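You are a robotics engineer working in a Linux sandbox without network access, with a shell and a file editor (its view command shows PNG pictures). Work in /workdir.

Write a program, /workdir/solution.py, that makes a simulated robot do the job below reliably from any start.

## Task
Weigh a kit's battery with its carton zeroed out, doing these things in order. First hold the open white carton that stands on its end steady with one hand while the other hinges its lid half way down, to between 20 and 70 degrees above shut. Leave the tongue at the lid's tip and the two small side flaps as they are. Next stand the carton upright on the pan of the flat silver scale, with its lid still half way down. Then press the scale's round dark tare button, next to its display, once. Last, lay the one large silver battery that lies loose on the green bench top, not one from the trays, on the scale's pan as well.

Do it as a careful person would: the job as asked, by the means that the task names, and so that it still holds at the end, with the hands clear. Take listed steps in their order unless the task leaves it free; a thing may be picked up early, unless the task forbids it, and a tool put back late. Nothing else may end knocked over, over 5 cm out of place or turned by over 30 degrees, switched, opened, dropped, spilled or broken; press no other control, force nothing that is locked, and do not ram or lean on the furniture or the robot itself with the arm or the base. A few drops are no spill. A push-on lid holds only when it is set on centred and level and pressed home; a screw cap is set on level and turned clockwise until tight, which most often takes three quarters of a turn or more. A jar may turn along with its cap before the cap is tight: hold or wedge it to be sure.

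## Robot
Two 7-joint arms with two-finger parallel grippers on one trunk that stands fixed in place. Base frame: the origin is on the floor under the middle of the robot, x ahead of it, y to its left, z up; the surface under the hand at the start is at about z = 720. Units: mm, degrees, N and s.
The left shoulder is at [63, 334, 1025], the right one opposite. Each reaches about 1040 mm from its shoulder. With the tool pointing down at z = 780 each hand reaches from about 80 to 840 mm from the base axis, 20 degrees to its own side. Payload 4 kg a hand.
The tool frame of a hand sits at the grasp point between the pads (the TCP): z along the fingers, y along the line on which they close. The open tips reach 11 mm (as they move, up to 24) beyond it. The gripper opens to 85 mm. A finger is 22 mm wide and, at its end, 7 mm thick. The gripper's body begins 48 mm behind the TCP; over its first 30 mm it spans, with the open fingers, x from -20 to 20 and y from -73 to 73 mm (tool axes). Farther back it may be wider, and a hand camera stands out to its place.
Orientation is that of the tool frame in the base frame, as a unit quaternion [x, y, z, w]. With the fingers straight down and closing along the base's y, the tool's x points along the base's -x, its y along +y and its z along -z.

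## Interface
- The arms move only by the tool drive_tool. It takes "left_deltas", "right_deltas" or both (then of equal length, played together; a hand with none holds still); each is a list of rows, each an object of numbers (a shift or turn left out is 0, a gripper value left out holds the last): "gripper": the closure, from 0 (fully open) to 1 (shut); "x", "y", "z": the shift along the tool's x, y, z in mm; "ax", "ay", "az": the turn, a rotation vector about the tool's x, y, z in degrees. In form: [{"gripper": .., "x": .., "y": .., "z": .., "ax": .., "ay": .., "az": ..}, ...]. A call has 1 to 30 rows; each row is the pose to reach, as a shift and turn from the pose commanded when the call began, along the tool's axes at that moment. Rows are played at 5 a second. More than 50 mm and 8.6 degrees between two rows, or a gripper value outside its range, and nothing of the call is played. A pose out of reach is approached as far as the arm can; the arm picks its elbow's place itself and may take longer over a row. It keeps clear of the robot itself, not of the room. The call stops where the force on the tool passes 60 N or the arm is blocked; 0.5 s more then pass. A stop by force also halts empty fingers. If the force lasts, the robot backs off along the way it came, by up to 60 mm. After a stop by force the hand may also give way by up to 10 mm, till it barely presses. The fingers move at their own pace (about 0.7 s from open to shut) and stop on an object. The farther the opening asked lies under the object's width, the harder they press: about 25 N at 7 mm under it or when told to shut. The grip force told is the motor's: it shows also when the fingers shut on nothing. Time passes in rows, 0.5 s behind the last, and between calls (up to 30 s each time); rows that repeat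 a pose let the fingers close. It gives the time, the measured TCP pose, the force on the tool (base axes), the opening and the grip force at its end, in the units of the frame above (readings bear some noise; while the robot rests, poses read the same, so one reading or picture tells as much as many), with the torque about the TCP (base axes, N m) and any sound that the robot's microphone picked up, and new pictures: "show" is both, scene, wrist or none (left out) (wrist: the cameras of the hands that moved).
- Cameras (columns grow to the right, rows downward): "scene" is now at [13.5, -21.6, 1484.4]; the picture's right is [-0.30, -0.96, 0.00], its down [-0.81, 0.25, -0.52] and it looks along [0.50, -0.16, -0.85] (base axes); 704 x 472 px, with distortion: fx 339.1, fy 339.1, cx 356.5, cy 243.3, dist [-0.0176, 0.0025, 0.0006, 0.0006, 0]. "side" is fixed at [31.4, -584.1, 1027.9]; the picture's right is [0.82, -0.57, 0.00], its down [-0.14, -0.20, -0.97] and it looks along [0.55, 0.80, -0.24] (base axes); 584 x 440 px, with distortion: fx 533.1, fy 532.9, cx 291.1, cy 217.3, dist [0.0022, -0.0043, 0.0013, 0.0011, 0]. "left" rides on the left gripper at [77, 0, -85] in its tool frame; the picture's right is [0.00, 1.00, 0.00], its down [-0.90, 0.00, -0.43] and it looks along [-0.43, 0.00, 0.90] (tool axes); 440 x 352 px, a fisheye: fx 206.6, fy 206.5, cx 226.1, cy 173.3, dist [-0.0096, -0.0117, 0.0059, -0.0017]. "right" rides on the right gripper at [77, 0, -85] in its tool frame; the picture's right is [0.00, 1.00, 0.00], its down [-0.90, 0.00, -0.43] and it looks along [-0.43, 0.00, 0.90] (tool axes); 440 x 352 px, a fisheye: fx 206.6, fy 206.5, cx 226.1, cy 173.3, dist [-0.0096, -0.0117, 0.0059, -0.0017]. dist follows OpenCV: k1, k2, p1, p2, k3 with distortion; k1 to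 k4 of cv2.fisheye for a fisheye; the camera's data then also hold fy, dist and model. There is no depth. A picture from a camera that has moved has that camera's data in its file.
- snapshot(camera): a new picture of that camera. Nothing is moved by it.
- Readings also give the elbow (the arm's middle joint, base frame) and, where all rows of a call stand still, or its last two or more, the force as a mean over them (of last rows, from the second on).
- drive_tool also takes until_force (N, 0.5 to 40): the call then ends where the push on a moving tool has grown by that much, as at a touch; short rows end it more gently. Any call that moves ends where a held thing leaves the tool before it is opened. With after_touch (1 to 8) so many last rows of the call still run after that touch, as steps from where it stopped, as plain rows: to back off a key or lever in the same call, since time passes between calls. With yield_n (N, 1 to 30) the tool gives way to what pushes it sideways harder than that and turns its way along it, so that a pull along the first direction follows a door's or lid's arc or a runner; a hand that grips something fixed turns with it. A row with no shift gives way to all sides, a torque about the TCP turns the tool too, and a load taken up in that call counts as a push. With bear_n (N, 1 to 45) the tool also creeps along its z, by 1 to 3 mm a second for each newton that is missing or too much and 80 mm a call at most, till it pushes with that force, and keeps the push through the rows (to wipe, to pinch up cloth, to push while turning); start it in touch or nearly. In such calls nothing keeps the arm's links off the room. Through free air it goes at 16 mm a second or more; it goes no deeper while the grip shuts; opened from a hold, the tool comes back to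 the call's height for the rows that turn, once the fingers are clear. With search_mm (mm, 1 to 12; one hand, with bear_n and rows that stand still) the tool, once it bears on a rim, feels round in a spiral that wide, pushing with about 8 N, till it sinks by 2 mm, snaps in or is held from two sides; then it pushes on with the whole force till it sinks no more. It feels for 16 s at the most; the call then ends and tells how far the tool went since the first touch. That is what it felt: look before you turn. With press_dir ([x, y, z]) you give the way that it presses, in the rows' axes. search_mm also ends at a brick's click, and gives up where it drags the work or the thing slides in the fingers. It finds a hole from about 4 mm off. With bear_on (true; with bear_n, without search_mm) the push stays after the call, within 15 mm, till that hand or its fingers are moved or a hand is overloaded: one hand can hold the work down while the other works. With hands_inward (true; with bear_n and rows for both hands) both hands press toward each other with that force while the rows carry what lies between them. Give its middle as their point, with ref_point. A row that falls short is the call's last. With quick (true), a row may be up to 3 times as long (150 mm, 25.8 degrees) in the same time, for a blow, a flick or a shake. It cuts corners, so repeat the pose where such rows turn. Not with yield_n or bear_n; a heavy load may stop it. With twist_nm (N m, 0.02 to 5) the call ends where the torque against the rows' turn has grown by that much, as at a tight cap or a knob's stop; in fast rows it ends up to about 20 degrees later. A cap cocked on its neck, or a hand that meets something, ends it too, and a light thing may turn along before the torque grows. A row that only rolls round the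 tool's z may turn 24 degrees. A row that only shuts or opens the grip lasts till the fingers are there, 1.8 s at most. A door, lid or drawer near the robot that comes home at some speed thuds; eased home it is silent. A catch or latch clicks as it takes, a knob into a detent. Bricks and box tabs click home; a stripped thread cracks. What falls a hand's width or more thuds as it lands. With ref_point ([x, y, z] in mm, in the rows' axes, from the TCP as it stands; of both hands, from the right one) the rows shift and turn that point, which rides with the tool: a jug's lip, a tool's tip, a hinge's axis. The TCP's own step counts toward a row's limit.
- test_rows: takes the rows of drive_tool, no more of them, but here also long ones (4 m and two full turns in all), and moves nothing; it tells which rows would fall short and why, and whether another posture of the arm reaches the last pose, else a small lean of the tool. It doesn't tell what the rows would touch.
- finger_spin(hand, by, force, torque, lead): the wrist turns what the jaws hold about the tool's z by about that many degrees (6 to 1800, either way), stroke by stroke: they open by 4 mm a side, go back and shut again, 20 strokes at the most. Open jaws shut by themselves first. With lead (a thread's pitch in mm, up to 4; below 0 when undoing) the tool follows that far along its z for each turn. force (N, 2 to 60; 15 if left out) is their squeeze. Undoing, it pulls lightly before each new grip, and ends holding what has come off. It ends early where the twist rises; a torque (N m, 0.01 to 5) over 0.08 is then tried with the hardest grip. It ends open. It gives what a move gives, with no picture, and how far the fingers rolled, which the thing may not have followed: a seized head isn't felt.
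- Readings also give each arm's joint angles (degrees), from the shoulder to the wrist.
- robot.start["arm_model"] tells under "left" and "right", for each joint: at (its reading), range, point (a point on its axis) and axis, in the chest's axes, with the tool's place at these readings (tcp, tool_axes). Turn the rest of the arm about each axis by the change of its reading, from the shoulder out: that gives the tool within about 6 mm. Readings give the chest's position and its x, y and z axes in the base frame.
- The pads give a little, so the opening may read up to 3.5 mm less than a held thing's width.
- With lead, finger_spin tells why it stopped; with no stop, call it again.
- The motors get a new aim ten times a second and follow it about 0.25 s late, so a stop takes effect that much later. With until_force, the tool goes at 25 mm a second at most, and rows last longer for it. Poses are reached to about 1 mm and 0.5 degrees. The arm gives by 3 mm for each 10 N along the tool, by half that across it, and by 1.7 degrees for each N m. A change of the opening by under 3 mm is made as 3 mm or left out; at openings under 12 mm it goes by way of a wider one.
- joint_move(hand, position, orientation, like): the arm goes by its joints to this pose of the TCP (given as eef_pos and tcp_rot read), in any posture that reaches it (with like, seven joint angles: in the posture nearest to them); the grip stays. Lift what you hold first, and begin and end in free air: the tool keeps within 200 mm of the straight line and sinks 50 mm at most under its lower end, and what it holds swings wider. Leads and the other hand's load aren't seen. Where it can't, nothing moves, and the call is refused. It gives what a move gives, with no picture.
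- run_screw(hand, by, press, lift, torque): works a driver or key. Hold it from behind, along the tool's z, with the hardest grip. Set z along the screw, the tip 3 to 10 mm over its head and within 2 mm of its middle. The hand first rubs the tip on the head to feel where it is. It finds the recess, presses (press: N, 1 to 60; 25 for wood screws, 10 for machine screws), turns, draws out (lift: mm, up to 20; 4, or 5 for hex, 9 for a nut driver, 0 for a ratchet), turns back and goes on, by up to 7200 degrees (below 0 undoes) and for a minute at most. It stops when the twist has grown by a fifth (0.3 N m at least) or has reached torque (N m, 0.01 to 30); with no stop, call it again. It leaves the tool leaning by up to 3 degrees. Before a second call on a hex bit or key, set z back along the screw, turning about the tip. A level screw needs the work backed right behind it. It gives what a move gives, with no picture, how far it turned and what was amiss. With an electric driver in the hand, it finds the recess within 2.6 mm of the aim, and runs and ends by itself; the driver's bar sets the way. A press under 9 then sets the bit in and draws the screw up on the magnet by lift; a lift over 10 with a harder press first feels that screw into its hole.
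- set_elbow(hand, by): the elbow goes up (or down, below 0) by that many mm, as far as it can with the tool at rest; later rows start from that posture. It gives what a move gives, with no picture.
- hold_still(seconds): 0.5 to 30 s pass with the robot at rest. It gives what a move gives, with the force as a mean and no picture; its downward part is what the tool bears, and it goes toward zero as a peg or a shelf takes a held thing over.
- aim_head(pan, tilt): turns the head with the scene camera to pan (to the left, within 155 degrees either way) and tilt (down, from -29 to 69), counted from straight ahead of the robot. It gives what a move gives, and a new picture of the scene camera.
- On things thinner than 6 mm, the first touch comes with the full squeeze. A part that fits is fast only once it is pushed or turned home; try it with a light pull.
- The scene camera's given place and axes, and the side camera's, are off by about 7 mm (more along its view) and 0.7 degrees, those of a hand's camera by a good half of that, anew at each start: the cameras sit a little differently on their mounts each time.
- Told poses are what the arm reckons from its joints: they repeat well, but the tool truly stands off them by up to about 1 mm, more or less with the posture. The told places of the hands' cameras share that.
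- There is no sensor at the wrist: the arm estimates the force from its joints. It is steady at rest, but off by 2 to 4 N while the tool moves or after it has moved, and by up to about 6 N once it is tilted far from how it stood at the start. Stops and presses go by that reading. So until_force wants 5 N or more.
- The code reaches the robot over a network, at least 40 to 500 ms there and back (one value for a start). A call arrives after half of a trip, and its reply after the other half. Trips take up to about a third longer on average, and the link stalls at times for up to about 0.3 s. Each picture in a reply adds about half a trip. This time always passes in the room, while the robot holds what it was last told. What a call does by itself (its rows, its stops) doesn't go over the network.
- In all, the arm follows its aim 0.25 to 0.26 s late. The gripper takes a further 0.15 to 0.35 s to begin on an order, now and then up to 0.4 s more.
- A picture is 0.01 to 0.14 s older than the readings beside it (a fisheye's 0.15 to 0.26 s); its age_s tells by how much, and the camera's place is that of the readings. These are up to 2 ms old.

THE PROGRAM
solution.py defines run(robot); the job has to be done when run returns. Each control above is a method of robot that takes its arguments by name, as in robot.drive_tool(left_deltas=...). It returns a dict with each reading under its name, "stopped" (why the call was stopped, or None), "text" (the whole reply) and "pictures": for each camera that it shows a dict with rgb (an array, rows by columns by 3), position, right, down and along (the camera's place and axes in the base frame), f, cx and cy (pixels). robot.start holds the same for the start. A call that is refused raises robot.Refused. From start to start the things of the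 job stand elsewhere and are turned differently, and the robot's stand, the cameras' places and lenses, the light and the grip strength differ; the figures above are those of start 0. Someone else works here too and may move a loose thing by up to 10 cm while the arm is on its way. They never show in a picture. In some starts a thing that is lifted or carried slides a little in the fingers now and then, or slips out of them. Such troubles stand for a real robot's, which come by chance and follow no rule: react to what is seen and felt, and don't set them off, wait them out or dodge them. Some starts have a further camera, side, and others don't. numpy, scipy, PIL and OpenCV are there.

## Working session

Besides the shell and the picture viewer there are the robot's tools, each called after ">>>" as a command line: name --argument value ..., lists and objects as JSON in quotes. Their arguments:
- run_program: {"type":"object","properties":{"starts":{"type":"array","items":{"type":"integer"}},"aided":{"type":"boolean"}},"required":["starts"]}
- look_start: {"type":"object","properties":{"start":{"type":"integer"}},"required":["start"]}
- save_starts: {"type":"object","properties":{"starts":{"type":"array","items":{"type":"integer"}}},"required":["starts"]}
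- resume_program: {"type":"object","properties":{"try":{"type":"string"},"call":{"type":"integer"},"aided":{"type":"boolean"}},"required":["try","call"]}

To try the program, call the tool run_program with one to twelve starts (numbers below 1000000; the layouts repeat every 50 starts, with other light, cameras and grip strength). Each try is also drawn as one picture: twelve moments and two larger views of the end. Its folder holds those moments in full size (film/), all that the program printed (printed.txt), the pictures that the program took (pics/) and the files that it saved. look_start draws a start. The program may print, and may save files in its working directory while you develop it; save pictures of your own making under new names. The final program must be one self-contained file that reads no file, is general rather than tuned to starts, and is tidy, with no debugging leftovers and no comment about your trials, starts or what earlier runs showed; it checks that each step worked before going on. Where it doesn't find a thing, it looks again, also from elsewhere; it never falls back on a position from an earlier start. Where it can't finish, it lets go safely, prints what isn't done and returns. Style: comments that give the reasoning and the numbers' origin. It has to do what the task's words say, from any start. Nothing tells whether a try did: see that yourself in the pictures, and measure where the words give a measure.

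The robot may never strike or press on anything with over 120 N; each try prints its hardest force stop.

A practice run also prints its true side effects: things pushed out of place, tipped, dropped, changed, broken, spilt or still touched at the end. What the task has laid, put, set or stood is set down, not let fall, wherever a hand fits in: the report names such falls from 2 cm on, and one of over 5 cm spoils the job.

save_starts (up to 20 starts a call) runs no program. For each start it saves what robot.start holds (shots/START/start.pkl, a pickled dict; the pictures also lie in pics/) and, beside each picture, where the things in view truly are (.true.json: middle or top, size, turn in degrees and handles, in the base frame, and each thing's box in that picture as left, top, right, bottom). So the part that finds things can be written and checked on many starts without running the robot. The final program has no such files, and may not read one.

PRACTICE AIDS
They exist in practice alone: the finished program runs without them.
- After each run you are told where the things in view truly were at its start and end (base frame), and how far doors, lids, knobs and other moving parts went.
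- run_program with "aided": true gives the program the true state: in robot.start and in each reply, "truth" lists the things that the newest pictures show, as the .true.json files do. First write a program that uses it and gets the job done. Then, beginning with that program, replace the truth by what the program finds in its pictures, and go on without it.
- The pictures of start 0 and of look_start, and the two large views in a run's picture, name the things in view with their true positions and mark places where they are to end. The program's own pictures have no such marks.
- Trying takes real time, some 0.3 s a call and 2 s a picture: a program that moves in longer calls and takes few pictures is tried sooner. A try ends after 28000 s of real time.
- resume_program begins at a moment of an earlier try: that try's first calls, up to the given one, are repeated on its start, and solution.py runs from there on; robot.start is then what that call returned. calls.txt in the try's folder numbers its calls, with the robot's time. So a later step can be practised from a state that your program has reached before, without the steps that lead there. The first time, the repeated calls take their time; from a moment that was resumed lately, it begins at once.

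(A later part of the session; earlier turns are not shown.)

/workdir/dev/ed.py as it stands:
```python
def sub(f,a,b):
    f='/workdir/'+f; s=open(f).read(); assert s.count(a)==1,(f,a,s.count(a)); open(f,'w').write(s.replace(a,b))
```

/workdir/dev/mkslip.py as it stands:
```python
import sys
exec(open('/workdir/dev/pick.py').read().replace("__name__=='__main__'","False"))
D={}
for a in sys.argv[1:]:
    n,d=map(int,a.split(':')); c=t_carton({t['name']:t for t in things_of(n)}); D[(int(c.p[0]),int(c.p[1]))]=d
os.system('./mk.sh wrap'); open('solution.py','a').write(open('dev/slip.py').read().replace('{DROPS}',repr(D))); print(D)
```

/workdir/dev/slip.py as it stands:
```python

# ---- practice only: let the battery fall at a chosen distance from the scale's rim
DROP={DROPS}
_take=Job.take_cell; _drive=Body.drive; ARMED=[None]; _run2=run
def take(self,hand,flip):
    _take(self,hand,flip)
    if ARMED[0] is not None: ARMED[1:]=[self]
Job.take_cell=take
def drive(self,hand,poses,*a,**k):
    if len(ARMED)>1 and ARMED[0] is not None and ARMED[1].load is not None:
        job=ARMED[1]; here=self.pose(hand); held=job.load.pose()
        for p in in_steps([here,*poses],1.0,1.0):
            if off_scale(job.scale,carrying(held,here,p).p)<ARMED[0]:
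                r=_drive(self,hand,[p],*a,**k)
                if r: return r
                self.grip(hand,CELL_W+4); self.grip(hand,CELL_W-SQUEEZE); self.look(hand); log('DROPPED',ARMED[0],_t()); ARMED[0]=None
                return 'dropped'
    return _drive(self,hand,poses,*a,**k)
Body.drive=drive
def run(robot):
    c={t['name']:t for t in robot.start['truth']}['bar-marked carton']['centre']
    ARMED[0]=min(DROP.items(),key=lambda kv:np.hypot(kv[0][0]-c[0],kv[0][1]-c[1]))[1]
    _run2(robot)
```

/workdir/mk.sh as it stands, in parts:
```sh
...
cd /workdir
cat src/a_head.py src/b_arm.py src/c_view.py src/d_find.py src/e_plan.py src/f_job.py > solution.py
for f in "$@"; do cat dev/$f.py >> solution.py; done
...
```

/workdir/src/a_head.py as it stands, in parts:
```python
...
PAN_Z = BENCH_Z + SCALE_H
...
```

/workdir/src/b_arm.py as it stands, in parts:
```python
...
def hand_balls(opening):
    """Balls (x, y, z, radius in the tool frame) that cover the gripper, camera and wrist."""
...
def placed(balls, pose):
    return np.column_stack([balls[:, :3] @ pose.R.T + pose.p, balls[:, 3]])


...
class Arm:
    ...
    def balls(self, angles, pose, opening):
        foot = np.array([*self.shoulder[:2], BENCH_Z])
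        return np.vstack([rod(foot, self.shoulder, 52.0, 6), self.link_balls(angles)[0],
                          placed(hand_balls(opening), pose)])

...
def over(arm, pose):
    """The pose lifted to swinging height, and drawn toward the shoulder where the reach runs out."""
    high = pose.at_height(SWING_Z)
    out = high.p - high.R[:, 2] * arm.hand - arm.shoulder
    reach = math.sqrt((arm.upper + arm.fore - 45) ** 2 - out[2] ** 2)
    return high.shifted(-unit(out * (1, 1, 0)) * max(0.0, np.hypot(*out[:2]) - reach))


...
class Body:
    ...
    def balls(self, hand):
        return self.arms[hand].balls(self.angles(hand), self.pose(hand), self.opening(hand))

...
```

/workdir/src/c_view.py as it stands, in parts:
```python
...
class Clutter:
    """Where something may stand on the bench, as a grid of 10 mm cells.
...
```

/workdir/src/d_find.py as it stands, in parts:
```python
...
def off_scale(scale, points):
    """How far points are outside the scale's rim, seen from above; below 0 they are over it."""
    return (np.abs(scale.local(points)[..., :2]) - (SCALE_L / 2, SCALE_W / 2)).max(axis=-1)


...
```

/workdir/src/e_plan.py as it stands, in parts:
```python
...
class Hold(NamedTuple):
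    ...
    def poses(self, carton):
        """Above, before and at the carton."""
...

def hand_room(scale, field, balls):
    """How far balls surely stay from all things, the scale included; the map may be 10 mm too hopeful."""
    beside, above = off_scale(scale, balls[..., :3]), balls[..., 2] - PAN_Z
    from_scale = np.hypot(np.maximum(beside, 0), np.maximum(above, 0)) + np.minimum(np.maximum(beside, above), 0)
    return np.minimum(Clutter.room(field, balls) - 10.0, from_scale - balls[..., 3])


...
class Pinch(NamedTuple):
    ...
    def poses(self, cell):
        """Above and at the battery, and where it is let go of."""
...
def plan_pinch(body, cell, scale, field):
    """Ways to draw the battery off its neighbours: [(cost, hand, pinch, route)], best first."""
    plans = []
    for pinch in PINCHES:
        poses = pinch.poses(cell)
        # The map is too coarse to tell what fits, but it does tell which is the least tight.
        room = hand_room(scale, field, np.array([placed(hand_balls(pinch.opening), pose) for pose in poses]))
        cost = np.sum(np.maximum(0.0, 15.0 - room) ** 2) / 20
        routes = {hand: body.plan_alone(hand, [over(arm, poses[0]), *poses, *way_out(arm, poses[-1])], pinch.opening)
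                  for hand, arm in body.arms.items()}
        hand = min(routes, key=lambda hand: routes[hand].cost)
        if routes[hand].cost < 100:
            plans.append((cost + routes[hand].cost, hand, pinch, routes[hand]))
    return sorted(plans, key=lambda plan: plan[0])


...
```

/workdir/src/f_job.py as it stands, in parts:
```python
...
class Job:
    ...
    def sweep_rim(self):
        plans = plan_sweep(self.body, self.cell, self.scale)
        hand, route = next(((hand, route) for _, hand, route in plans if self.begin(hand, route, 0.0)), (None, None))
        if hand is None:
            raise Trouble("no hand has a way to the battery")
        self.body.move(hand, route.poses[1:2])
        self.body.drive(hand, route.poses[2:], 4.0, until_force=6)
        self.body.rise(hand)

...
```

```bash
cd /workdir && cat > dev/e1.py <<'E'
exec(open('/workdir/dev/ed.py').read())
sub('src/e_plan.py','''def hand_room(scale, field, balls):
    """How far balls surely stay from all things, the scale included; the map may be 10 mm too hopeful."""
    beside, above = off_scale(scale, balls[..., :3]), balls[..., 2] - PAN_Z
    from_scale = np.hypot(np.maximum(beside, 0), np.maximum(above, 0)) + np.minimum(np.maximum(beside, above), 0)
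    return np.minimum(Clutter.room(field, balls) - 10.0, from_scale - balls[..., 3])
''','''def scale_distance(scale, points):
    """How far points are from the scale's body; below 0 they are inside it."""
    beside, above = off_scale(scale, points), points[..., 2] - PAN_Z
    return np.hypot(np.maximum(beside, 0), np.maximum(above, 0)) + np.minimum(np.maximum(beside, above), 0)


def hand_room(scale, field, balls):
    """How far balls surely stay from all things, the scale included; the map may be 10 mm too hopeful."""
    return np.minimum(Clutter.room(field, balls) - 10.0, scale_distance(scale, balls[..., :3]) - balls[..., 3])
''')
sub('src/e_plan.py','''        # The map is too coarse to tell what fits, but it does tell which is the least tight.
        room = hand_room(scale, field, np.array([placed(hand_balls(pinch.opening), pose) for pose in poses]))
        cost = np.sum(np.maximum(0.0, 15.0 - room) ** 2) / 20
''','''        balls = np.array([placed(hand_balls(pinch.opening), pose) for pose in poses])
        if scale_distance(scale, balls[..., :3]).min() < 0:
            continue
        # The map is too coarse to tell what fits, but it does tell which is the least tight.
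        cost = np.sum(np.maximum(0.0, 15.0 - hand_room(scale, field, balls)) ** 2) / 20
''')
sub('src/f_job.py','''        self.body.drive(hand, route.poses[2:], 4.0, until_force=6)
''','''        # A battery that leans steeply wedges under the fingertip, and takes more than a touch to tip over.
        if not self.body.drive(hand, route.poses[2:3], 4.0, until_force=6):
            self.body.drive(hand, route.poses[3:], 4.0, until_force=18)
''')
E
python dev/e1.py && python dev/mkslip.py 9:10 23:4 24:8 22:6 26:12 27:2
```

```text
{(488, 154): 10, (420, 109): 4, (514, 25): 8, (489, 130): 6, (403, 78): 12, (415, 145): 2}
```

>>> run_program --starts '[9,23,24,22,26,27]' --aided true

```text
start 9: the program ran to its end; ended at 363 s after 242 calls; force stops 0; side effects: none; picture: runs/017_start9/film.png
truly, at the start (base frame, mm): bar-marked carton middle [488.0, 154.0, 769.0], turned 128.0 degrees; bar-marked carton lid middle [476.0, 144.0, 827.0], turned to 118.0 degrees (shut 0.0, open 150.0); packing scale pan top [668.0, 180.0, 738.0], turned -90.0 degrees; packing scale tare button middle [564.0, 125.0, 739.0], slid to -0.0 (shut 0.0, open 2.0); large battery middle [366.0, -2.0, 724.0], turned -29.0 degrees; kit tub lid middle [610.0, -285.0, 826.0], turned 90.0 degrees; bar-marked carton plain-side flap middle [467.0, 178.0, 824.0], turned to 100.0 degrees (shut 0.0, open 120.0); rubber stamp middle [580.0, 20.0, 759.0], turned 95.0 degrees; ink pad middle [630.0, -100.0, 728.0], turned 90.0 degrees; clear kit tub middle [610.0, -285.0, 770.0], turned 90.0 degrees; sealed kit carton middle [580.0, 400.0, 731.0], turned 170.0 degrees; bar-marked carton seam-side flap middle [506.0, 127.0, 824.0], turned to 100.0 degrees (shut 0.0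, open 120.0); bar-marked carton tongue middle [470.0, 140.0, 841.0], turned to 106.0 degrees (shut 18.0, open 108.0); sealed kit carton middle [570.0, 530.0, 731.0], turned -175.0 degrees; packing scale middle [650.0, 180.0, 729.0], turned -90.0 degrees; lot card middle [800.0, -100.0, 720.0], turned 99.0 degrees
truly, at the end (base frame, mm): bar-marked carton middle [697.0, 212.0, 787.0], turned 38.0 degrees; bar-marked carton lid middle [694.0, 216.0, 844.0], turned to 49.3 degrees (shut 0.0, open 150.0); packing scale pan top [668.0, 180.0, 738.0], turned -90.0 degrees; packing scale tare button middle [564.0, 125.0, 739.0], slid to -0.0 (shut 0.0, open 2.0); large battery middle [658.0, 143.0, 742.0], turned 0.0 degrees; kit tub lid middle [610.0, -285.0, 826.0], turned 90.0 degrees; clear kit tub middle [610.0, -285.0, 770.0], turned 90.0 degrees; sealed kit carton middle [580.0, 400.0, 731.0], turned 170.0 degrees; bar-marked carton seam-side flap middle [670.0, 194.0, 842.0], turned to 99.3 degrees (shut 0.0, open 120.0); bar-marked carton tongue middle [700.0, 208.0, 855.0], turned to 106.1 degrees (shut 18.0, open 108.0); bar-marked carton plain-side flap middle [721.0, 234.0, 842.0], turned to 99.3 degrees (shut 0.0, open 120.0); sealed kit carton middle [570.0, 530.0, 731.0], turned -175.0 degrees; ink pad middle [630.0, -100.0, 728.0], turned 90.0 degrees; packing scale middle [650.0, 180.0, 729.0], turned -90.0 degrees; rubber stamp middle [580.0, 20.0, 759.0], turned 95.0 degrees; tester power switch middle [405.0, 697.0, 768.0], slid to -0.0 (shut 0.0, open 12.0)
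truly, parts that move: bar-marked carton lid turns from 0 (shut) to 150 (open) degrees: 118 at the start, 47.8 to 118 on the way, 49.3 at the end; packing scale tare button slides from 0 (shut) to 2 (open) mm: -0 at the start, -0 to -0 on the way, -0 at the end; bar-marked carton plain-side flap turns from 0 (shut) to 120 (open) degrees: 100 at the start, 99.3 to 100 on the way, 99.3 at the end; bar-marked carton seam-side flap turns from 0 (shut) to 120 (open) degrees: 100 at the start, 99.3 to 100 on the way, 99.3 at the end; bar-marked carton tongue turns from 18 (shut) to 108 (open) degrees: 106 at the start, 106 to 106.1 on the way, 106.1 at the end; tester power switch slides from 0 (shut) to 12 (open) mm: -0 at the start, -0 to -0 on the way, -0 at the end; test key slides from 0 (shut) to 4 (open) mm: -0 at the start, -0 to -0 on the way, -0 at the end
Trouble: the battery slipped out of the fingers.
Done: the carton stands on the pan with its lid at about 48 degrees, the scale is tared and the battery lies on the pan.

start 23: the program ran to its end; ended at 331 s after 245 calls; force stops 0; side effects: none; picture: runs/017_start23/film.png
truly, at the start (base frame, mm): bar-marked carton middle [420.0, 109.0, 769.0], turned 159.0 degrees; bar-marked carton lid middle [414.0, 95.0, 827.0], turned to 118.0 degrees (shut 0.0, open 150.0); packing scale pan top [618.0, 180.0, 738.0], turned -90.0 degrees; packing scale tare button middle [514.0, 125.0, 739.0], slid to -0.0 (shut 0.0, open 2.0); large battery middle [273.0, 10.0, 724.0], turned 5.0 degrees; bar-marked carton tongue middle [412.0, 88.0, 841.0], turned to 106.0 degrees (shut 18.0, open 108.0); sealed kit carton middle [530.0, 400.0, 731.0], turned 170.0 degrees; bar-marked carton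 seam-side flap middle [449.0, 96.0, 824.0], turned to 100.0 degrees (shut 0.0, open 120.0); bar-marked carton plain-side flap middle [389.0, 119.0, 824.0], turned to 100.0 degrees (shut 0.0, open 120.0); kit tub lid middle [560.0, -285.0, 826.0], turned 90.0 degrees; rubber stamp middle [530.0, 20.0, 759.0], turned 95.0 degrees; sealed kit carton middle [520.0, 530.0, 731.0], turned -175.0 degrees; packing scale middle [600.0, 180.0, 729.0], turned -90.0 degrees; ink pad middle [580.0, -100.0, 728.0], turned 90.0 degrees; black parts bag middle [718.0, 481.0, 742.0]; clear kit tub middle [560.0, -285.0, 770.0], turned 90.0 degrees
truly, at the end (base frame, mm): bar-marked carton middle [642.0, 209.0, 787.0], turned -141.0 degrees; bar-marked carton lid middle [645.0, 206.0, 843.0], turned to 43.2 degrees (shut 0.0, open 150.0); packing scale pan top [618.0, 180.0, 738.0], turned -90.0 degrees; packing scale tare button middle [514.0, 125.0, 739.0], slid to -0.0 (shut 0.0, open 2.0); large battery middle [568.0, 161.0, 742.0], turned 90.0 degrees; kit tub lid middle [560.0, -285.0, 826.0], turned 90.0 degrees; clear kit tub middle [560.0, -285.0, 770.0], turned 90.0 degrees; bar-marked carton tongue middle [637.0, 215.0, 853.0], turned to 106.1 degrees (shut 18.0, open 108.0); sealed kit carton middle [530.0, 400.0, 731.0], turned 170.0 degrees; sealed kit carton middle [520.0, 530.0, 731.0], turned -175.0 degrees; ink pad middle [580.0, -100.0, 728.0], turned 90.0 degrees; packing scale middle [600.0, 180.0, 729.0], turned -90.0 degrees; rubber stamp middle [530.0, 20.0, 759.0], turned 95.0 degrees; tape dispenser middle [740.0, -290.0, 756.0], turned 114.0 degrees; black parts bag middle [718.0, 481.0, 742.0]; tester power switch middle [355.0, 697.0, 768.0], slid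 to -0.0 (shut 0.0, open 12.0)
truly, parts that move: bar-marked carton lid turns from 0 (shut) to 150 (open) degrees: 118 at the start, 41.7 to 118 on the way, 43.2 at the end; packing scale tare button slides from 0 (shut) to 2 (open) mm: -0 at the start, -0 to -0 on the way, -0 at the end; bar-marked carton tongue turns from 18 (shut) to 108 (open) degrees: 106 at the start, 106 to 106.1 on the way, 106.1 at the end; bar-marked carton seam-side flap turns from 0 (shut) to 120 (open) degrees: 100 at the start, 99.4 to 100 on the way, 99.4 at the end; bar-marked carton plain-side flap turns from 0 (shut) to 120 (open) degrees: 100 at the start, 99.4 to 100 on the way, 99.4 at the end; tester power switch slides from 0 (shut) to 12 (open) mm: -0 at the start, -0 to -0 on the way, -0 at the end; test key slides from 0 (shut) to 4 (open) mm: -0 at the start, -0 to -0 on the way, -0 at the end
Trouble: the battery slipped out of the fingers.
Done: the carton stands on the pan with its lid at about 37 degrees, the scale is tared and the battery lies on the pan.

start 24: the program ran to its end; ended at 414 s after 246 calls; force stops 0; side effects: none; picture: runs/017_start24/film.png
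truly, at the start (base frame, mm): bar-marked carton middle [514.0, 25.0, 769.0], turned 71.0 degrees; bar-marked carton lid middle [499.0, 30.0, 827.0], turned to 118.0 degrees (shut 0.0, open 150.0); packing scale pan top [718.0, 130.0, 738.0], turned -90.0 degrees; packing scale tare button middle [614.0, 75.0, 739.0], slid to -0.0 (shut 0.0, open 2.0); large battery middle [386.0, -159.0, 724.0], turned 98.0 degrees; bar-marked carton plain-side flap middle [523.0, 56.0, 824.0], turned to 100.0 degrees (shut 0.0, open 120.0); kit tub lid middle [660.0, -335.0, 826.0], turned 90.0 degrees; bar-marked carton seam-side flap middle [502.0, -5.0, 824.0], turned to 100.0 degrees (shut 0.0, open 120.0); bar-marked carton tongue middle [492.0, 33.0, 841.0], turned to 106.0 degrees (shut 18.0, open 108.0); sealed kit carton middle [630.0, 350.0, 731.0], turned 170.0 degrees; clear kit tub middle [660.0, -335.0, 770.0], turned 90.0 degrees; packing scale middle [700.0, 130.0, 729.0], turned -90.0 degrees; rubber stamp middle [630.0, -30.0, 759.0], turned 95.0 degrees; ink pad middle [680.0, -150.0, 728.0], turned 90.0 degrees; sealed kit carton middle [620.0, 480.0, 731.0], turned -175.0 degrees; black parts bag middle [818.0, 431.0, 742.0]
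truly, at the end (base frame, mm): bar-marked carton middle [748.0, 157.0, 787.0], turned 115.0 degrees; bar-marked carton lid middle [743.0, 155.0, 844.0], turned to 53.5 degrees (shut 0.0, open 150.0); packing scale pan top [718.0, 130.0, 738.0], turned -90.0 degrees; packing scale tare button middle [614.0, 75.0, 739.0], slid to -0.0 (shut 0.0, open 2.0); large battery middle [701.0, 82.0, 742.0], turned 0.0 degrees; kit tub lid middle [660.0, -335.0, 826.0], turned 90.0 degrees; sealed kit carton middle [630.0, 350.0, 731.0], turned 170.0 degrees; clear kit tub middle [660.0, -335.0, 770.0], turned 90.0 degrees; sealed kit carton middle [620.0, 480.0, 731.0], turned -175.0 degrees; rubber stamp middle [630.0, -30.0, 759.0], turned 95.0 degrees; tester power switch middle [455.0, 647.0, 768.0], slid to -0.0 (shut 0.0, open 12.0); ink pad middle [680.0, -150.0, 728.0], turned 90.0 degrees; bar-marked carton tongue middle [752.0, 159.0, 857.0], turned to 106.2 degrees (shut 18.0, open 108.0); bar-marked carton seam-side flap middle [759.0, 127.0, 842.0], turned to 99.1 degrees (shut 0.0, open 120.0); test key middle [454.0, 702.0, 765.0], slid to -0.0 (shut 0.0, open 4.0); packing scale middle [700.0, 130.0, 729.0], turned -90.0 degrees
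truly, parts that move: bar-marked carton lid turns from 0 (shut) to 150 (open) degrees: 118 at the start, 51.7 to 118 on the way, 53.5 at the end; packing scale tare button slides from 0 (shut) to 2 (open) mm: -0 at the start, -0 to -0 on the way, -0 at the end; bar-marked carton plain-side flap turns from 0 (shut) to 120 (open) degrees: 100 at the start, 99.1 to 100 on the way, 99.1 at the end; bar-marked carton seam-side flap turns from 0 (shut) to 120 (open) degrees: 100 at the start, 99.1 to 100 on the way, 99.1 at the end; bar-marked carton tongue turns from 18 (shut) to 108 (open) degrees: 106 at the start, 106 to 106.2 on the way, 106.2 at the end; tester power switch slides from 0 (shut) to 12 (open) mm: -0 at the start, -0 to -0 on the way, -0 at the end; test key slides from 0 (shut) to 4 (open) mm: -0 at the start, -0 to -0 on the way, -0 at the end; add key slides from 0 (shut) to 4 (open) mm: -0 at the start, -0 to -0 on the way, -0 at the end
Trouble: the battery slipped out of the fingers.
Done: the carton stands on the pan with its lid at about 52 degrees, the scale is tared and the battery lies on the pan.

start 22: the program ran to its end; ended at 804 s after 378 calls; force stops 1, the hardest at 60 N; side effects: none; picture: runs/017_start22/film.png
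truly, at the start (base frame, mm): bar-marked carton middle [489.0, 130.0, 769.0], turned -3.0 degrees; bar-marked carton lid middle [490.0, 146.0, 827.0], turned to 118.0 degrees (shut 0.0, open 150.0); packing scale pan top [668.0, 180.0, 738.0], turned -90.0 degrees; packing scale tare button middle [564.0, 125.0, 739.0], slid to -0.0 (shut 0.0, open 2.0); large battery middle [318.0, 89.0, 724.0], turned 62.0 degrees; sealed kit carton middle [580.0, 400.0, 731.0], turned 170.0 degrees; sealed kit carton middle [570.0, 530.0, 731.0], turned -175.0 degrees; bar-marked carton seam-side flap middle [457.0, 134.0, 824.0], turned to 100.0 degrees (shut 0.0, open 120.0); bar-marked carton tongue middle [490.0, 153.0, 841.0], turned to 106.0 degrees (shut 18.0, open 108.0); bar-marked carton plain-side flap middle [521.0, 131.0, 824.0], turned to 100.0 degrees (shut 0.0, open 120.0); kit tub lid middle [610.0, -285.0, 826.0], turned 90.0 degrees; rubber stamp middle [580.0, 20.0, 759.0], turned 95.0 degrees; black parts bag middle [768.0, 481.0, 742.0]; tester power switch middle [405.0, 697.0, 768.0], slid to -0.0 (shut 0.0, open 12.0); clear kit tub middle [610.0, -285.0, 770.0], turned 90.0 degrees; ink pad middle [630.0, -100.0, 728.0], turned 90.0 degrees
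truly, at the end (base frame, mm): bar-marked carton middle [702.0, 203.0, 787.0], turned 73.0 degrees; bar-marked carton lid middle [698.0, 205.0, 844.0], turned to 50.0 degrees (shut 0.0, open 150.0); packing scale pan top [668.0, 180.0, 738.0], turned -90.0 degrees; packing scale tare button middle [564.0, 125.0, 739.0], slid to -0.0 (shut 0.0, open 2.0); large battery middle [656.0, 132.0, 742.0], turned 1.0 degrees; kit tub lid middle [610.0, -285.0, 826.0], turned 90.0 degrees; clear kit tub middle [610.0, -285.0, 770.0], turned 90.0 degrees; sealed kit carton middle [580.0, 400.0, 731.0], turned 170.0 degrees; bar-marked carton plain-side flap middle [710.0, 235.0, 842.0], turned to 98.8 degrees (shut 0.0, open 120.0); bar-marked carton tongue middle [707.0, 202.0, 856.0], turned to 106.2 degrees (shut 18.0, open 108.0); bar-marked carton seam-side flap middle [691.0, 174.0, 842.0], turned to 98.8 degrees (shut 0.0, open 120.0); sealed kit carton middle [570.0, 530.0, 731.0], turned -175.0 degrees; ink pad middle [630.0, -100.0, 728.0], turned 90.0 degrees; packing scale middle [650.0, 180.0, 729.0], turned -90.0 degrees; rubber stamp middle [580.0, 20.0, 759.0], turned 95.0 degrees; tester power switch middle [405.0, 697.0, 768.0], slid to -0.0 (shut 0.0, open 12.0)
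truly, parts that move: bar-marked carton lid turns from 0 (shut) to 150 (open) degrees: 118 at the start, 47 to 118 on the way, 50 at the end; packing scale tare button slides from 0 (shut) to 2 (open) mm: -0 at the start, -0 to -0 on the way, -0 at the end; bar-marked carton seam-side flap turns from 0 (shut) to 120 (open) degrees: 100 at the start, 98.8 to 100 on the way, 98.8 at the end; bar-marked carton tongue turns from 18 (shut) to 108 (open) degrees: 106 at the start, 106 to 106.2 on the way, 106.2 at the end; bar-marked carton plain-side flap turns from 0 (shut) to 120 (open) degrees: 100 at the start, 98.8 to 100 on the way, 98.8 at the end; tester power switch slides from 0 (shut) to 12 (open) mm: -0 at the start, -0 to -0 on the way, -0 at the end; test key slides from 0 (shut) to 4 (open) mm: -0 at the start, -0 to -0 on the way, -0 at the end
Trouble: the battery slipped out of the fingers.
Trouble: the fingers did not close on the battery (opening 24 mm).
Trouble: the fingers did not close on the battery (opening 24 mm).
Trouble: the fingers did not close on the battery (opening 24 mm).
Trouble: the fingers did not close on the battery (opening 24 mm).
Trouble: the battery slipped out of the fingers.
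Done: the carton stands on the pan with its lid at about 48 degrees, the scale is tared and the battery lies on the pan.

start 26: the program ran to its end; ended at 499 s after 288 calls; force stops 0; side effects: none; picture: runs/017_start26/film.png
truly, at the start (base frame, mm): bar-marked carton middle [403.0, 78.0, 769.0], turned -138.0 degrees; bar-marked carton lid middle [413.0, 67.0, 827.0], turned to 118.0 degrees (shut 0.0, open 150.0); packing scale pan top [618.0, 130.0, 738.0], turned -90.0 degrees; packing scale tare button middle [514.0, 75.0, 739.0], slid to -0.0 (shut 0.0, open 2.0); large battery middle [237.0, 15.0, 724.0], turned -2.0 degrees; kit tub lid middle [560.0, -335.0, 826.0], turned 90.0 degrees; rubber stamp middle [530.0, -30.0, 759.0], turned 95.0 degrees; ink pad middle [580.0, -150.0, 728.0], turned 90.0 degrees; bar-marked carton tongue middle [418.0, 61.0, 841.0], turned to 106.0 degrees (shut 18.0, open 108.0); clear kit tub middle [560.0, -335.0, 770.0], turned 90.0 degrees; bar-marked carton plain-side flap middle [380.0, 55.0, 824.0], turned to 100.0 degrees (shut 0.0, open 120.0); bar-marked carton seam-side flap middle [428.0, 98.0, 824.0], turned to 100.0 degrees (shut 0.0, open 120.0); sealed kit carton middle [530.0, 350.0, 731.0], turned 170.0 degrees; parts scoop middle [720.0, -15.0, 741.0], turned -175.0 degrees; lot card middle [750.0, -150.0, 720.0], turned 99.0 degrees; sealed kit carton middle [520.0, 480.0, 731.0], turned -175.0 degrees
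truly, at the end (base frame, mm): bar-marked carton middle [644.0, 158.0, 787.0], turned -137.0 degrees; bar-marked carton lid middle [646.0, 155.0, 843.0], turned to 47.7 degrees (shut 0.0, open 150.0); packing scale pan top [618.0, 130.0, 738.0], turned -90.0 degrees; packing scale tare button middle [514.0, 75.0, 739.0], slid to -0.0 (shut 0.0, open 2.0); large battery middle [568.0, 109.0, 742.0], turned 90.0 degrees; bar-marked carton tongue middle [639.0, 163.0, 855.0], turned to 106.2 degrees (shut 18.0, open 108.0); bar-marked carton seam-side flap middle [669.0, 179.0, 842.0], turned to 99.1 degrees (shut 0.0, open 120.0); kit tub lid middle [560.0, -335.0, 826.0], turned 90.0 degrees; sealed kit carton middle [530.0, 350.0, 731.0], turned 170.0 degrees; ink pad middle [580.0, -150.0, 728.0], turned 90.0 degrees; clear kit tub middle [560.0, -335.0, 770.0], turned 90.0 degrees; rubber stamp middle [530.0, -30.0, 759.0], turned 95.0 degrees; packing scale middle [600.0, 130.0, 729.0], turned -90.0 degrees; sealed kit carton middle [520.0, 480.0, 731.0], turned -175.0 degrees; black parts bag middle [718.0, 431.0, 742.0]; lot card middle [750.0, -150.0, 720.0], turned 99.0 degrees
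truly, parts that move: bar-marked carton lid turns from 0 (shut) to 150 (open) degrees: 118 at the start, 45.7 to 118 on the way, 47.7 at the end; packing scale tare button slides from 0 (shut) to 2 (open) mm: -0 at the start, -0 to -0 on the way, -0 at the end; bar-marked carton tongue turns from 18 (shut) to 108 (open) degrees: 106 at the start, 106 to 106.2 on the way, 106.2 at the end; bar-marked carton plain-side flap turns from 0 (shut) to 120 (open) degrees: 100 at the start, 99.1 to 100 on the way, 99.1 at the end; bar-marked carton seam-side flap turns from 0 (shut) to 120 (open) degrees: 100 at the start, 99.1 to 100 on the way, 99.1 at the end; tester power switch slides from 0 (shut) to 12 (open) mm: -0 at the start, -0 to -0 on the way, -0 at the end; test key slides from 0 (shut) to 4 (open) mm: -0 at the start, -0 to -0 on the way, -0 at the end; ring-marked carton seam-side flap turns from 0 (shut) to 120 (open) degrees: 92 at the start, 92 to 92 on the way, 92 at the end
Trouble: the battery has slid in the fingers.
Trouble: the battery slipped out of the fingers.
Done: the carton stands on the pan with its lid at about 48 degrees, the scale is tared and the battery lies on the pan.

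start 27: the program ran to its end; ended at 393 s after 231 calls; force stops 0; side effects: none; picture: runs/017_start27/film.png
truly, at the start (base frame, mm): bar-marked carton middle [415.0, 145.0, 769.0], turned 97.0 degrees; bar-marked carton lid middle [399.0, 143.0, 827.0], turned to 118.0 degrees (shut 0.0, open 150.0); packing scale pan top [618.0, 180.0, 738.0], turned -90.0 degrees; packing scale tare button middle [514.0, 125.0, 739.0], slid to -0.0 (shut 0.0, open 2.0); large battery middle [255.0, -132.0, 724.0], turned -116.0 degrees; sealed kit carton middle [530.0, 400.0, 731.0], turned 170.0 degrees; sealed kit carton middle [520.0, 530.0, 731.0], turned -175.0 degrees; bar-marked carton seam-side flap middle [417.0, 113.0, 824.0], turned to 100.0 degrees (shut 0.0, open 120.0); bar-marked carton tongue middle [392.0, 142.0, 841.0], turned to 106.0 degrees (shut 18.0, open 108.0); black parts bag middle [718.0, 481.0, 742.0]; bar-marked carton plain-side flap middle [409.0, 177.0, 824.0], turned to 100.0 degrees (shut 0.0, open 120.0); tester power switch middle [355.0, 697.0, 768.0], slid to -0.0 (shut 0.0, open 12.0); rubber stamp middle [530.0, 20.0, 759.0], turned 95.0 degrees; small screwdriver middle [705.0, 656.0, 727.0], turned -7.0 degrees; small screwdriver middle [700.0, 673.0, 740.0], turned 146.0 degrees; small screwdriver middle [710.0, 642.0, 727.0], turned 171.0 degrees
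truly, at the end (base frame, mm): bar-marked carton middle [663.0, 204.0, 787.0], turned 82.0 degrees; bar-marked carton lid middle [658.0, 204.0, 843.0], turned to 46.5 degrees (shut 0.0, open 150.0); packing scale pan top [618.0, 180.0, 738.0], turned -90.0 degrees; packing scale tare button middle [514.0, 125.0, 739.0], slid to -0.0 (shut 0.0, open 2.0); large battery middle [603.0, 130.0, 742.0], turned 0.0 degrees; bar-marked carton plain-side flap middle [665.0, 236.0, 842.0], turned to 99.2 degrees (shut 0.0, open 120.0); bar-marked carton tongue middle [669.0, 203.0, 855.0], turned to 106.1 degrees (shut 18.0, open 108.0); kit tub lid middle [560.0, -285.0, 826.0], turned 90.0 degrees; clear kit tub middle [560.0, -285.0, 770.0], turned 90.0 degrees; ink pad middle [580.0, -100.0, 728.0], turned 90.0 degrees; packing scale middle [600.0, 180.0, 729.0], turned -90.0 degrees; sealed kit carton middle [530.0, 400.0, 731.0], turned 170.0 degrees; rubber stamp middle [530.0, 20.0, 759.0], turned 95.0 degrees; tape dispenser middle [740.0, -290.0, 756.0], turned 114.0 degrees; lot card middle [750.0, -100.0, 720.0], turned 99.0 degrees; sealed kit carton middle [520.0, 530.0, 731.0], turned -175.0 degrees
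truly, parts that move: bar-marked carton lid turns from 0 (shut) to 150 (open) degrees: 118 at the start, 44.8 to 118 on the way, 46.5 at the end; packing scale tare button slides from 0 (shut) to 2 (open) mm: -0 at the start, -0 to -0 on the way, -0 at the end; bar-marked carton seam-side flap turns from 0 (shut) to 120 (open) degrees: 100 at the start, 99.3 to 100 on the way, 99.3 at the end; bar-marked carton tongue turns from 18 (shut) to 108 (open) degrees: 106 at the start, 106 to 106.1 on the way, 106.1 at the end; bar-marked carton plain-side flap turns from 0 (shut) to 120 (open) degrees: 100 at the start, 99.2 to 100 on the way, 99.2 at the end; tester power switch slides from 0 (shut) to 12 (open) mm: -0 at the start, -0 to -0 on the way, -0 at the end; test key slides from 0 (shut) to 4 (open) mm: -0 at the start, -0 to -0 on the way, -0 at the end
Trouble: the battery is not where it was.
Trouble: the battery slipped out of the fingers.
Done: the carton stands on the pan with its lid at about 45 degrees, the scale is tared and the battery lies on the pan.
```

```bash
cd /workdir && for s in 9 23 24 22 26 27; do echo "== $s"; sed -n '/DROPPED/,$p' runs/017_start$s/log.txt | grep -E "DROPPED|find_cell|> (sweep|draw)|PRINT (Tr|Not)|slid |END|plan_pinch" | sed -E 's/C\([^)]*\) //; s/ lid [0-9]+//' | cut -c1-130; done
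```

```text
== 9
  189 DROPPED 10 B(528 204 720 y90 t44) S(650 180 720 y0 t0)
  189 PRINT Trouble: the battery slipped out of the fingers.
  204 find_cell #52 (533 206 720 y90 t0) B(528 204 720 y90 t44)
  204 > sweep_rim
  240 find_cell #55 (445 204 720 y89 t0) B(445 201 720 y88 t0)
  240 > draw_cell_out
  240 plan_pinch [(10, 'right', 90, 10), (36, 'left', 0, 10), (59, 'right', 180, 2)]
  290 find_cell #63 (366 207 720 y89 t0) B(366 204 720 y88 t0)
  363 END B(642 143 738 y0 t0) S(650 180 720 y0 t0) closest (3, 'rubber stamp', 'right', 32)
== 23
  178 DROPPED 4 B(480 199 720 y90 t49) S(600 180 720 y0 t0)
  178 PRINT Trouble: the battery slipped out of the fingers.
  196 find_cell #50 (479 197 720 y89 t0) B(480 199 720 y90 t49)
  196 > sweep_rim
  238 find_cell #53 (446 199 720 y88 t0) B(450 199 720 y90 t180)
  238 > draw_cell_out
  238 plan_pinch [(64, 'right', 90, 6), (149, 'right', 180, 3), (346, 'left', 0, 15)]
  278 find_cell #61 (368 201 720 y88 t0) B(371 199 720 y89 t180)
  331 END B(568 145 738 y90 t180) S(600 180 720 y0 t0) closest (28, 'rubber stamp', 'left', 128)
== 24
  208 DROPPED 8 B(570 150 720 y0 t21) S(700 130 720 y0 t0)
  208 PRINT Trouble: the battery slipped out of the fingers.
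  235 find_cell #51 None B(567 150 720 y0 t20)
  246 find_cell #54 (564 149 720 y-1 t0) B(567 150 720 y0 t20)
  246 > sweep_rim
  294 find_cell #57 (534 151 720 y-1 t0) B(538 150 720 y-1 t10)
  294 > draw_cell_out
  294 plan_pinch [(8, 'right', 180, 8), (281, 'right', 270, 5), (611, 'left', 90, 3)]
  350 find_cell #65 (455 152 720 y-0 t0) B(460 151 720 y-1 t0)
  414 END B(685 82 738 y0 t0) S(700 130 720 y0 t0) closest (28, 'rubber stamp', 'left', 147)
== 22
  244 DROPPED 6 B(522 195 720 y0 t22) S(650 180 720 y0 t0)
  244 PRINT Trouble: the battery slipped out of the fingers.
  273 find_cell #50 (552 232 738 y-108 t0) B(511 196 720 y0 t18)
  323 PRINT Trouble: the fingers did not close on the battery (opening 24 mm).
  356 find_cell #58 (552 226 738 y-94 t0) B(511 196 720 y0 t18)
  395 PRINT Trouble: the fingers did not close on the battery (opening 24 mm).
  429 find_cell #66 (552 225 738 y-93 t0) B(511 196 720 y0 t18)
  473 PRINT Trouble: the fingers did not close on the battery (opening 24 mm).
  493 find_cell #74 None B(511 198 720 y-1 t18)
  511 find_cell #77 (551 224 738 y-85 t0) B(511 198 720 y-1 t18)
  552 PRINT Trouble: the fingers did not close on the battery (opening 24 mm).
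  572 find_cell #85 (513 197 720 y-4 t0) B(511 198 720 y-2 t18)
  572 > sweep_rim
  612 find_cell #88 (489 199 720 y-1 t0) B(489 198 720 y-2 t11)
  612 > draw_cell_out
  612 plan_pinch [(72, 'right', 180, 8), (648, 'left', 90, 4), (653, 'right', 270, 5)]
  676 find_cell #96 (408 200 720 y-2 t0) B(410 199 720 y-1 t0)
  721 PRINT Trouble: the battery slipped out of the fingers.
  734 find_cell #105 (404 200 720 y-2 t0) B(405 201 720 y-2 t0)
  802 END B(640 132 738 y1 t0) S(650 180 720 y0 t0) closest (32, 'parts scoop', 'left', 788)
== 26
  312 DROPPED 12 B(475 143 720 y91 t38) S(600 130 720 y0 t0)
  312 PRINT Trouble: the battery slipped out of the fingers.
  333 find_cell #63 (475 139 720 y89 t0) B(475 143 720 y91 t38)
  333 > sweep_rim
  372 find_cell #66 (475 141 720 y91 t0) B(476 143 720 y90 t0)
  372 > draw_cell_out
  372 plan_pinch [(3, 'right', 90, 3)]
  422 find_cell #74 (394 139 720 y90 t0) B(396 142 720 y90 t0)
  497 END B(568 93 738 y90 t0) S(600 130 720 y0 t0) closest (27, 'rubber stamp', 'left', 172)
== 27
  255 DROPPED 2 B(493 174 738 y-14 t0) S(600 180 720 y0 t0)
  255 PRINT Trouble: the battery slipped out of the fingers.
  285 find_cell #56 (495 173 738 y-15 t0) B(493 174 738 y-14 t0)
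  285 > sweep_rim
  324 find_cell #59 (458 167 720 y-7 t0) B(456 168 720 y-6 t13)
  392 END B(587 130 738 y0 t0) S(600 180 720 y0 t0) closest (27, 'rubber stamp', 'left', 145)
```

```bash
cd /workdir && sed -n '/DROPPED/,$p' runs/017_start22/log.txt | grep -E "still|stop|find_cell|PRINT|load|held|plan_cell" | sed -E 's/stopped in //; s/np.float64//g' | cut -c1-170 | sed -n '1,10p;40,75p'; python dev/pick.py 4 0.9 017_start22:48,49,51,53
```

```text
  244 PRINT Trouble: the battery slipped out of the fingers.
  273 find_cell #50 (552 232 738 y-108 t0) B(511 196 720 y0 t18)
  273 plan_cell [(137, 'left', 0.0, 8), (147, 'left', 180.0, 17), '(552 232 753 y-108 t0)', '(641 132 753 y1 t0)']
  303 still #51 battery (557 230 738 y-104 t0) 0.44 was (552 232 738 y-108 t0) B(511 196 720 y0 t18)
  306 still #52 battery (558 225 738 y-87 t0) 0.46 was (557 230 738 y-104 t0) B(511 196 720 y0 t18)
  312 still #53 battery (565 223 738 y-91 t0) 0.46 was (558 225 738 y-87 t0) B(511 196 720 y0 t18)
  315 still #54 battery (559 223 738 y-89 t0) 0.46 was (565 223 738 y-91 t0) B(511 196 720 y0 t18)
  318 still #55 battery (569 222 738 y-93 t0) 0.54 was (559 223 738 y-89 t0) B(511 196 720 y0 t18)
  323 PRINT Trouble: the fingers did not close on the battery (opening 24 mm).
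  356 find_cell #58 (552 226 738 y-94 t0) B(511 196 720 y0 t18)
  645 still #91 battery (501 199 720 y-2 t0) 0.71 was (498 199 720 y-2 t0) B(489 198 720 y-2 t11)
  648 still #92 battery (501 199 720 y-2 t0) 0.71 was (501 199 720 y-2 t0) B(489 198 720 y-2 t11)
  651 still #93 battery (500 198 720 y-1 t0) 0.71 was (501 199 720 y-2 t0) B(489 198 720 y-2 t11)
  676 find_cell #96 (408 200 720 y-2 t0) B(410 199 720 y-1 t0)
  676 plan_cell [(166, 'left', 180.0, 22), '(408 200 753 y-2 t0)', '(440 220 753 y-0 t0)', '(471 233 753 y2 t0)', '(645 135 753 y2 t0)']
  700 still #97 battery (407 199 720 y-1 t0) 0.76 was (408 200 720 y-2 t0) B(410 199 720 y-1 t0)
  704 still #98 battery (410 199 720 y1 t0) 0.80 was (407 199 720 y-1 t0) B(410 199 720 y-1 t0)
  709 still #99 battery (411 200 720 y-0 t0) 0.81 was (410 199 720 y1 t0) B(410 199 720 y-1 t0)
  712 still #100 battery (411 200 720 y-0 t0) 0.80 was (411 200 720 y-0 t0) B(410 199 720 y-1 t0)
  715 still #101 battery (411 200 720 y-0 t0) 0.81 was (411 200 720 y-0 t0) B(410 199 720 y-1 t0)
  718 load #102 (411 200 720 y-1 t0) 0.81 off [-0.4 -0.6  0.1] -1.4 B(410 200 720 y0 t0)
  721    stop row 3 (left hand): the held thing left the tool; the commanded p None ('left', (777.6), (0.0))
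  721 PRINT Trouble: the battery slipped out of the fingers.
  734 find_cell #105 (404 200 720 y-2 t0) B(405 201 720 y-2 t0)
  734 plan_cell [(168, 'left', 180.0, 17), '(404 200 753 y-2 t0)', '(440 200 753 y-1 t0)', '(470 190 753 y0 t0)', '(641 132 753 y0 t0)']
  748 still #106 battery (406 198 720 y-1 t0) 0.74 was (404 200 720 y-2 t0) B(405 201 720 y-2 t0)
  752 still #107 battery (406 199 720 y-3 t0) 0.79 was (406 198 720 y-1 t0) B(405 201 720 y-2 t0)
  758 still #108 battery (407 200 720 y-1 t0) 0.80 was (406 199 720 y-3 t0) B(405 201 720 y-2 t0)
  760 still #109 battery (407 200 720 y-1 t0) 0.81 was (407 200 720 y-1 t0) B(405 201 720 y-2 t0)
  764 still #110 battery (407 201 720 y-2 t0) 0.80 was (407 200 720 y-1 t0) B(405 201 720 y-2 t0)
  767 load #111 (407 201 720 y-1 t0) 0.81 off [-0.3 -0.7  0.2] -1.2 B(406 201 720 y-1 t0)
  769 held #112 (404 200 753 y-2 t0) 0.75  B(403 199 753 y-1 t0)
  772 held #113 (440 199 752 y-0 t0) 0.81  B(439 199 752 y0 t0)
  775 held #114 (470 189 753 y0 t0) 0.77  B(469 190 753 y1 t0)
  780 held #115 (641 131 753 y0 t0) 0.58  B(640 131 753 y1 t0)
  787    stop row 14 (left hand): the force on the tool changed by as much as  None ('left', (762.8), (2.0))
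  791 still #116 battery (639 132 738 y1 t0) 0.52 was (641 132 738 y0 t0) B(640 132 738 y1 t0)
  802 PRINT Done: the carton stands on the pan with its lid at about 48 degrees, the scale is tared and the battery lies on the pan.
```

View /workdir/dev/m.png

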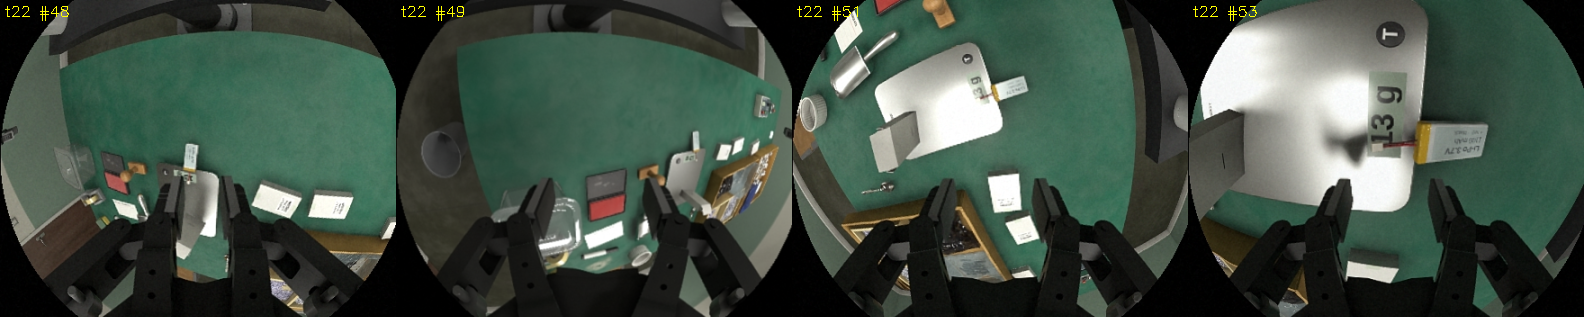

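```bash
cd /workdir && ls && wc -l src/* && grep -n -i stop runs/017_start22/log.txt | head -20
```

```text
dev
mk.sh
pics
runs
shots
solution.py
src
start0
  145 src/a_head.py
  343 src/b_arm.py
  111 src/c_view.py
  364 src/d_find.py
  417 src/e_plan.py
  464 src/f_job.py
 1844 total
28:  122    stop stopped in row 10 (right hand): the force on the tool changed by as much as None ('right', np.float64(790.3), np.float64(-1.0))
37:  173    stop None click ('left', np.float64(794.2), np.float64(1.0))
102:  471    stop stopped in row 1 (left hand): the force on the tool passed its limit at 60  None ('left', np.float64(770.9), np.float64(4.0))
158:  721    stop stopped in row 3 (left hand): the held thing left the tool; the commanded p None ('left', np.float64(777.6), np.float64(0.0))
181:  787    stop stopped in row 14 (left hand): the force on the tool changed by as much as  None ('left', np.float64(762.8), np.float64(2.0))
```

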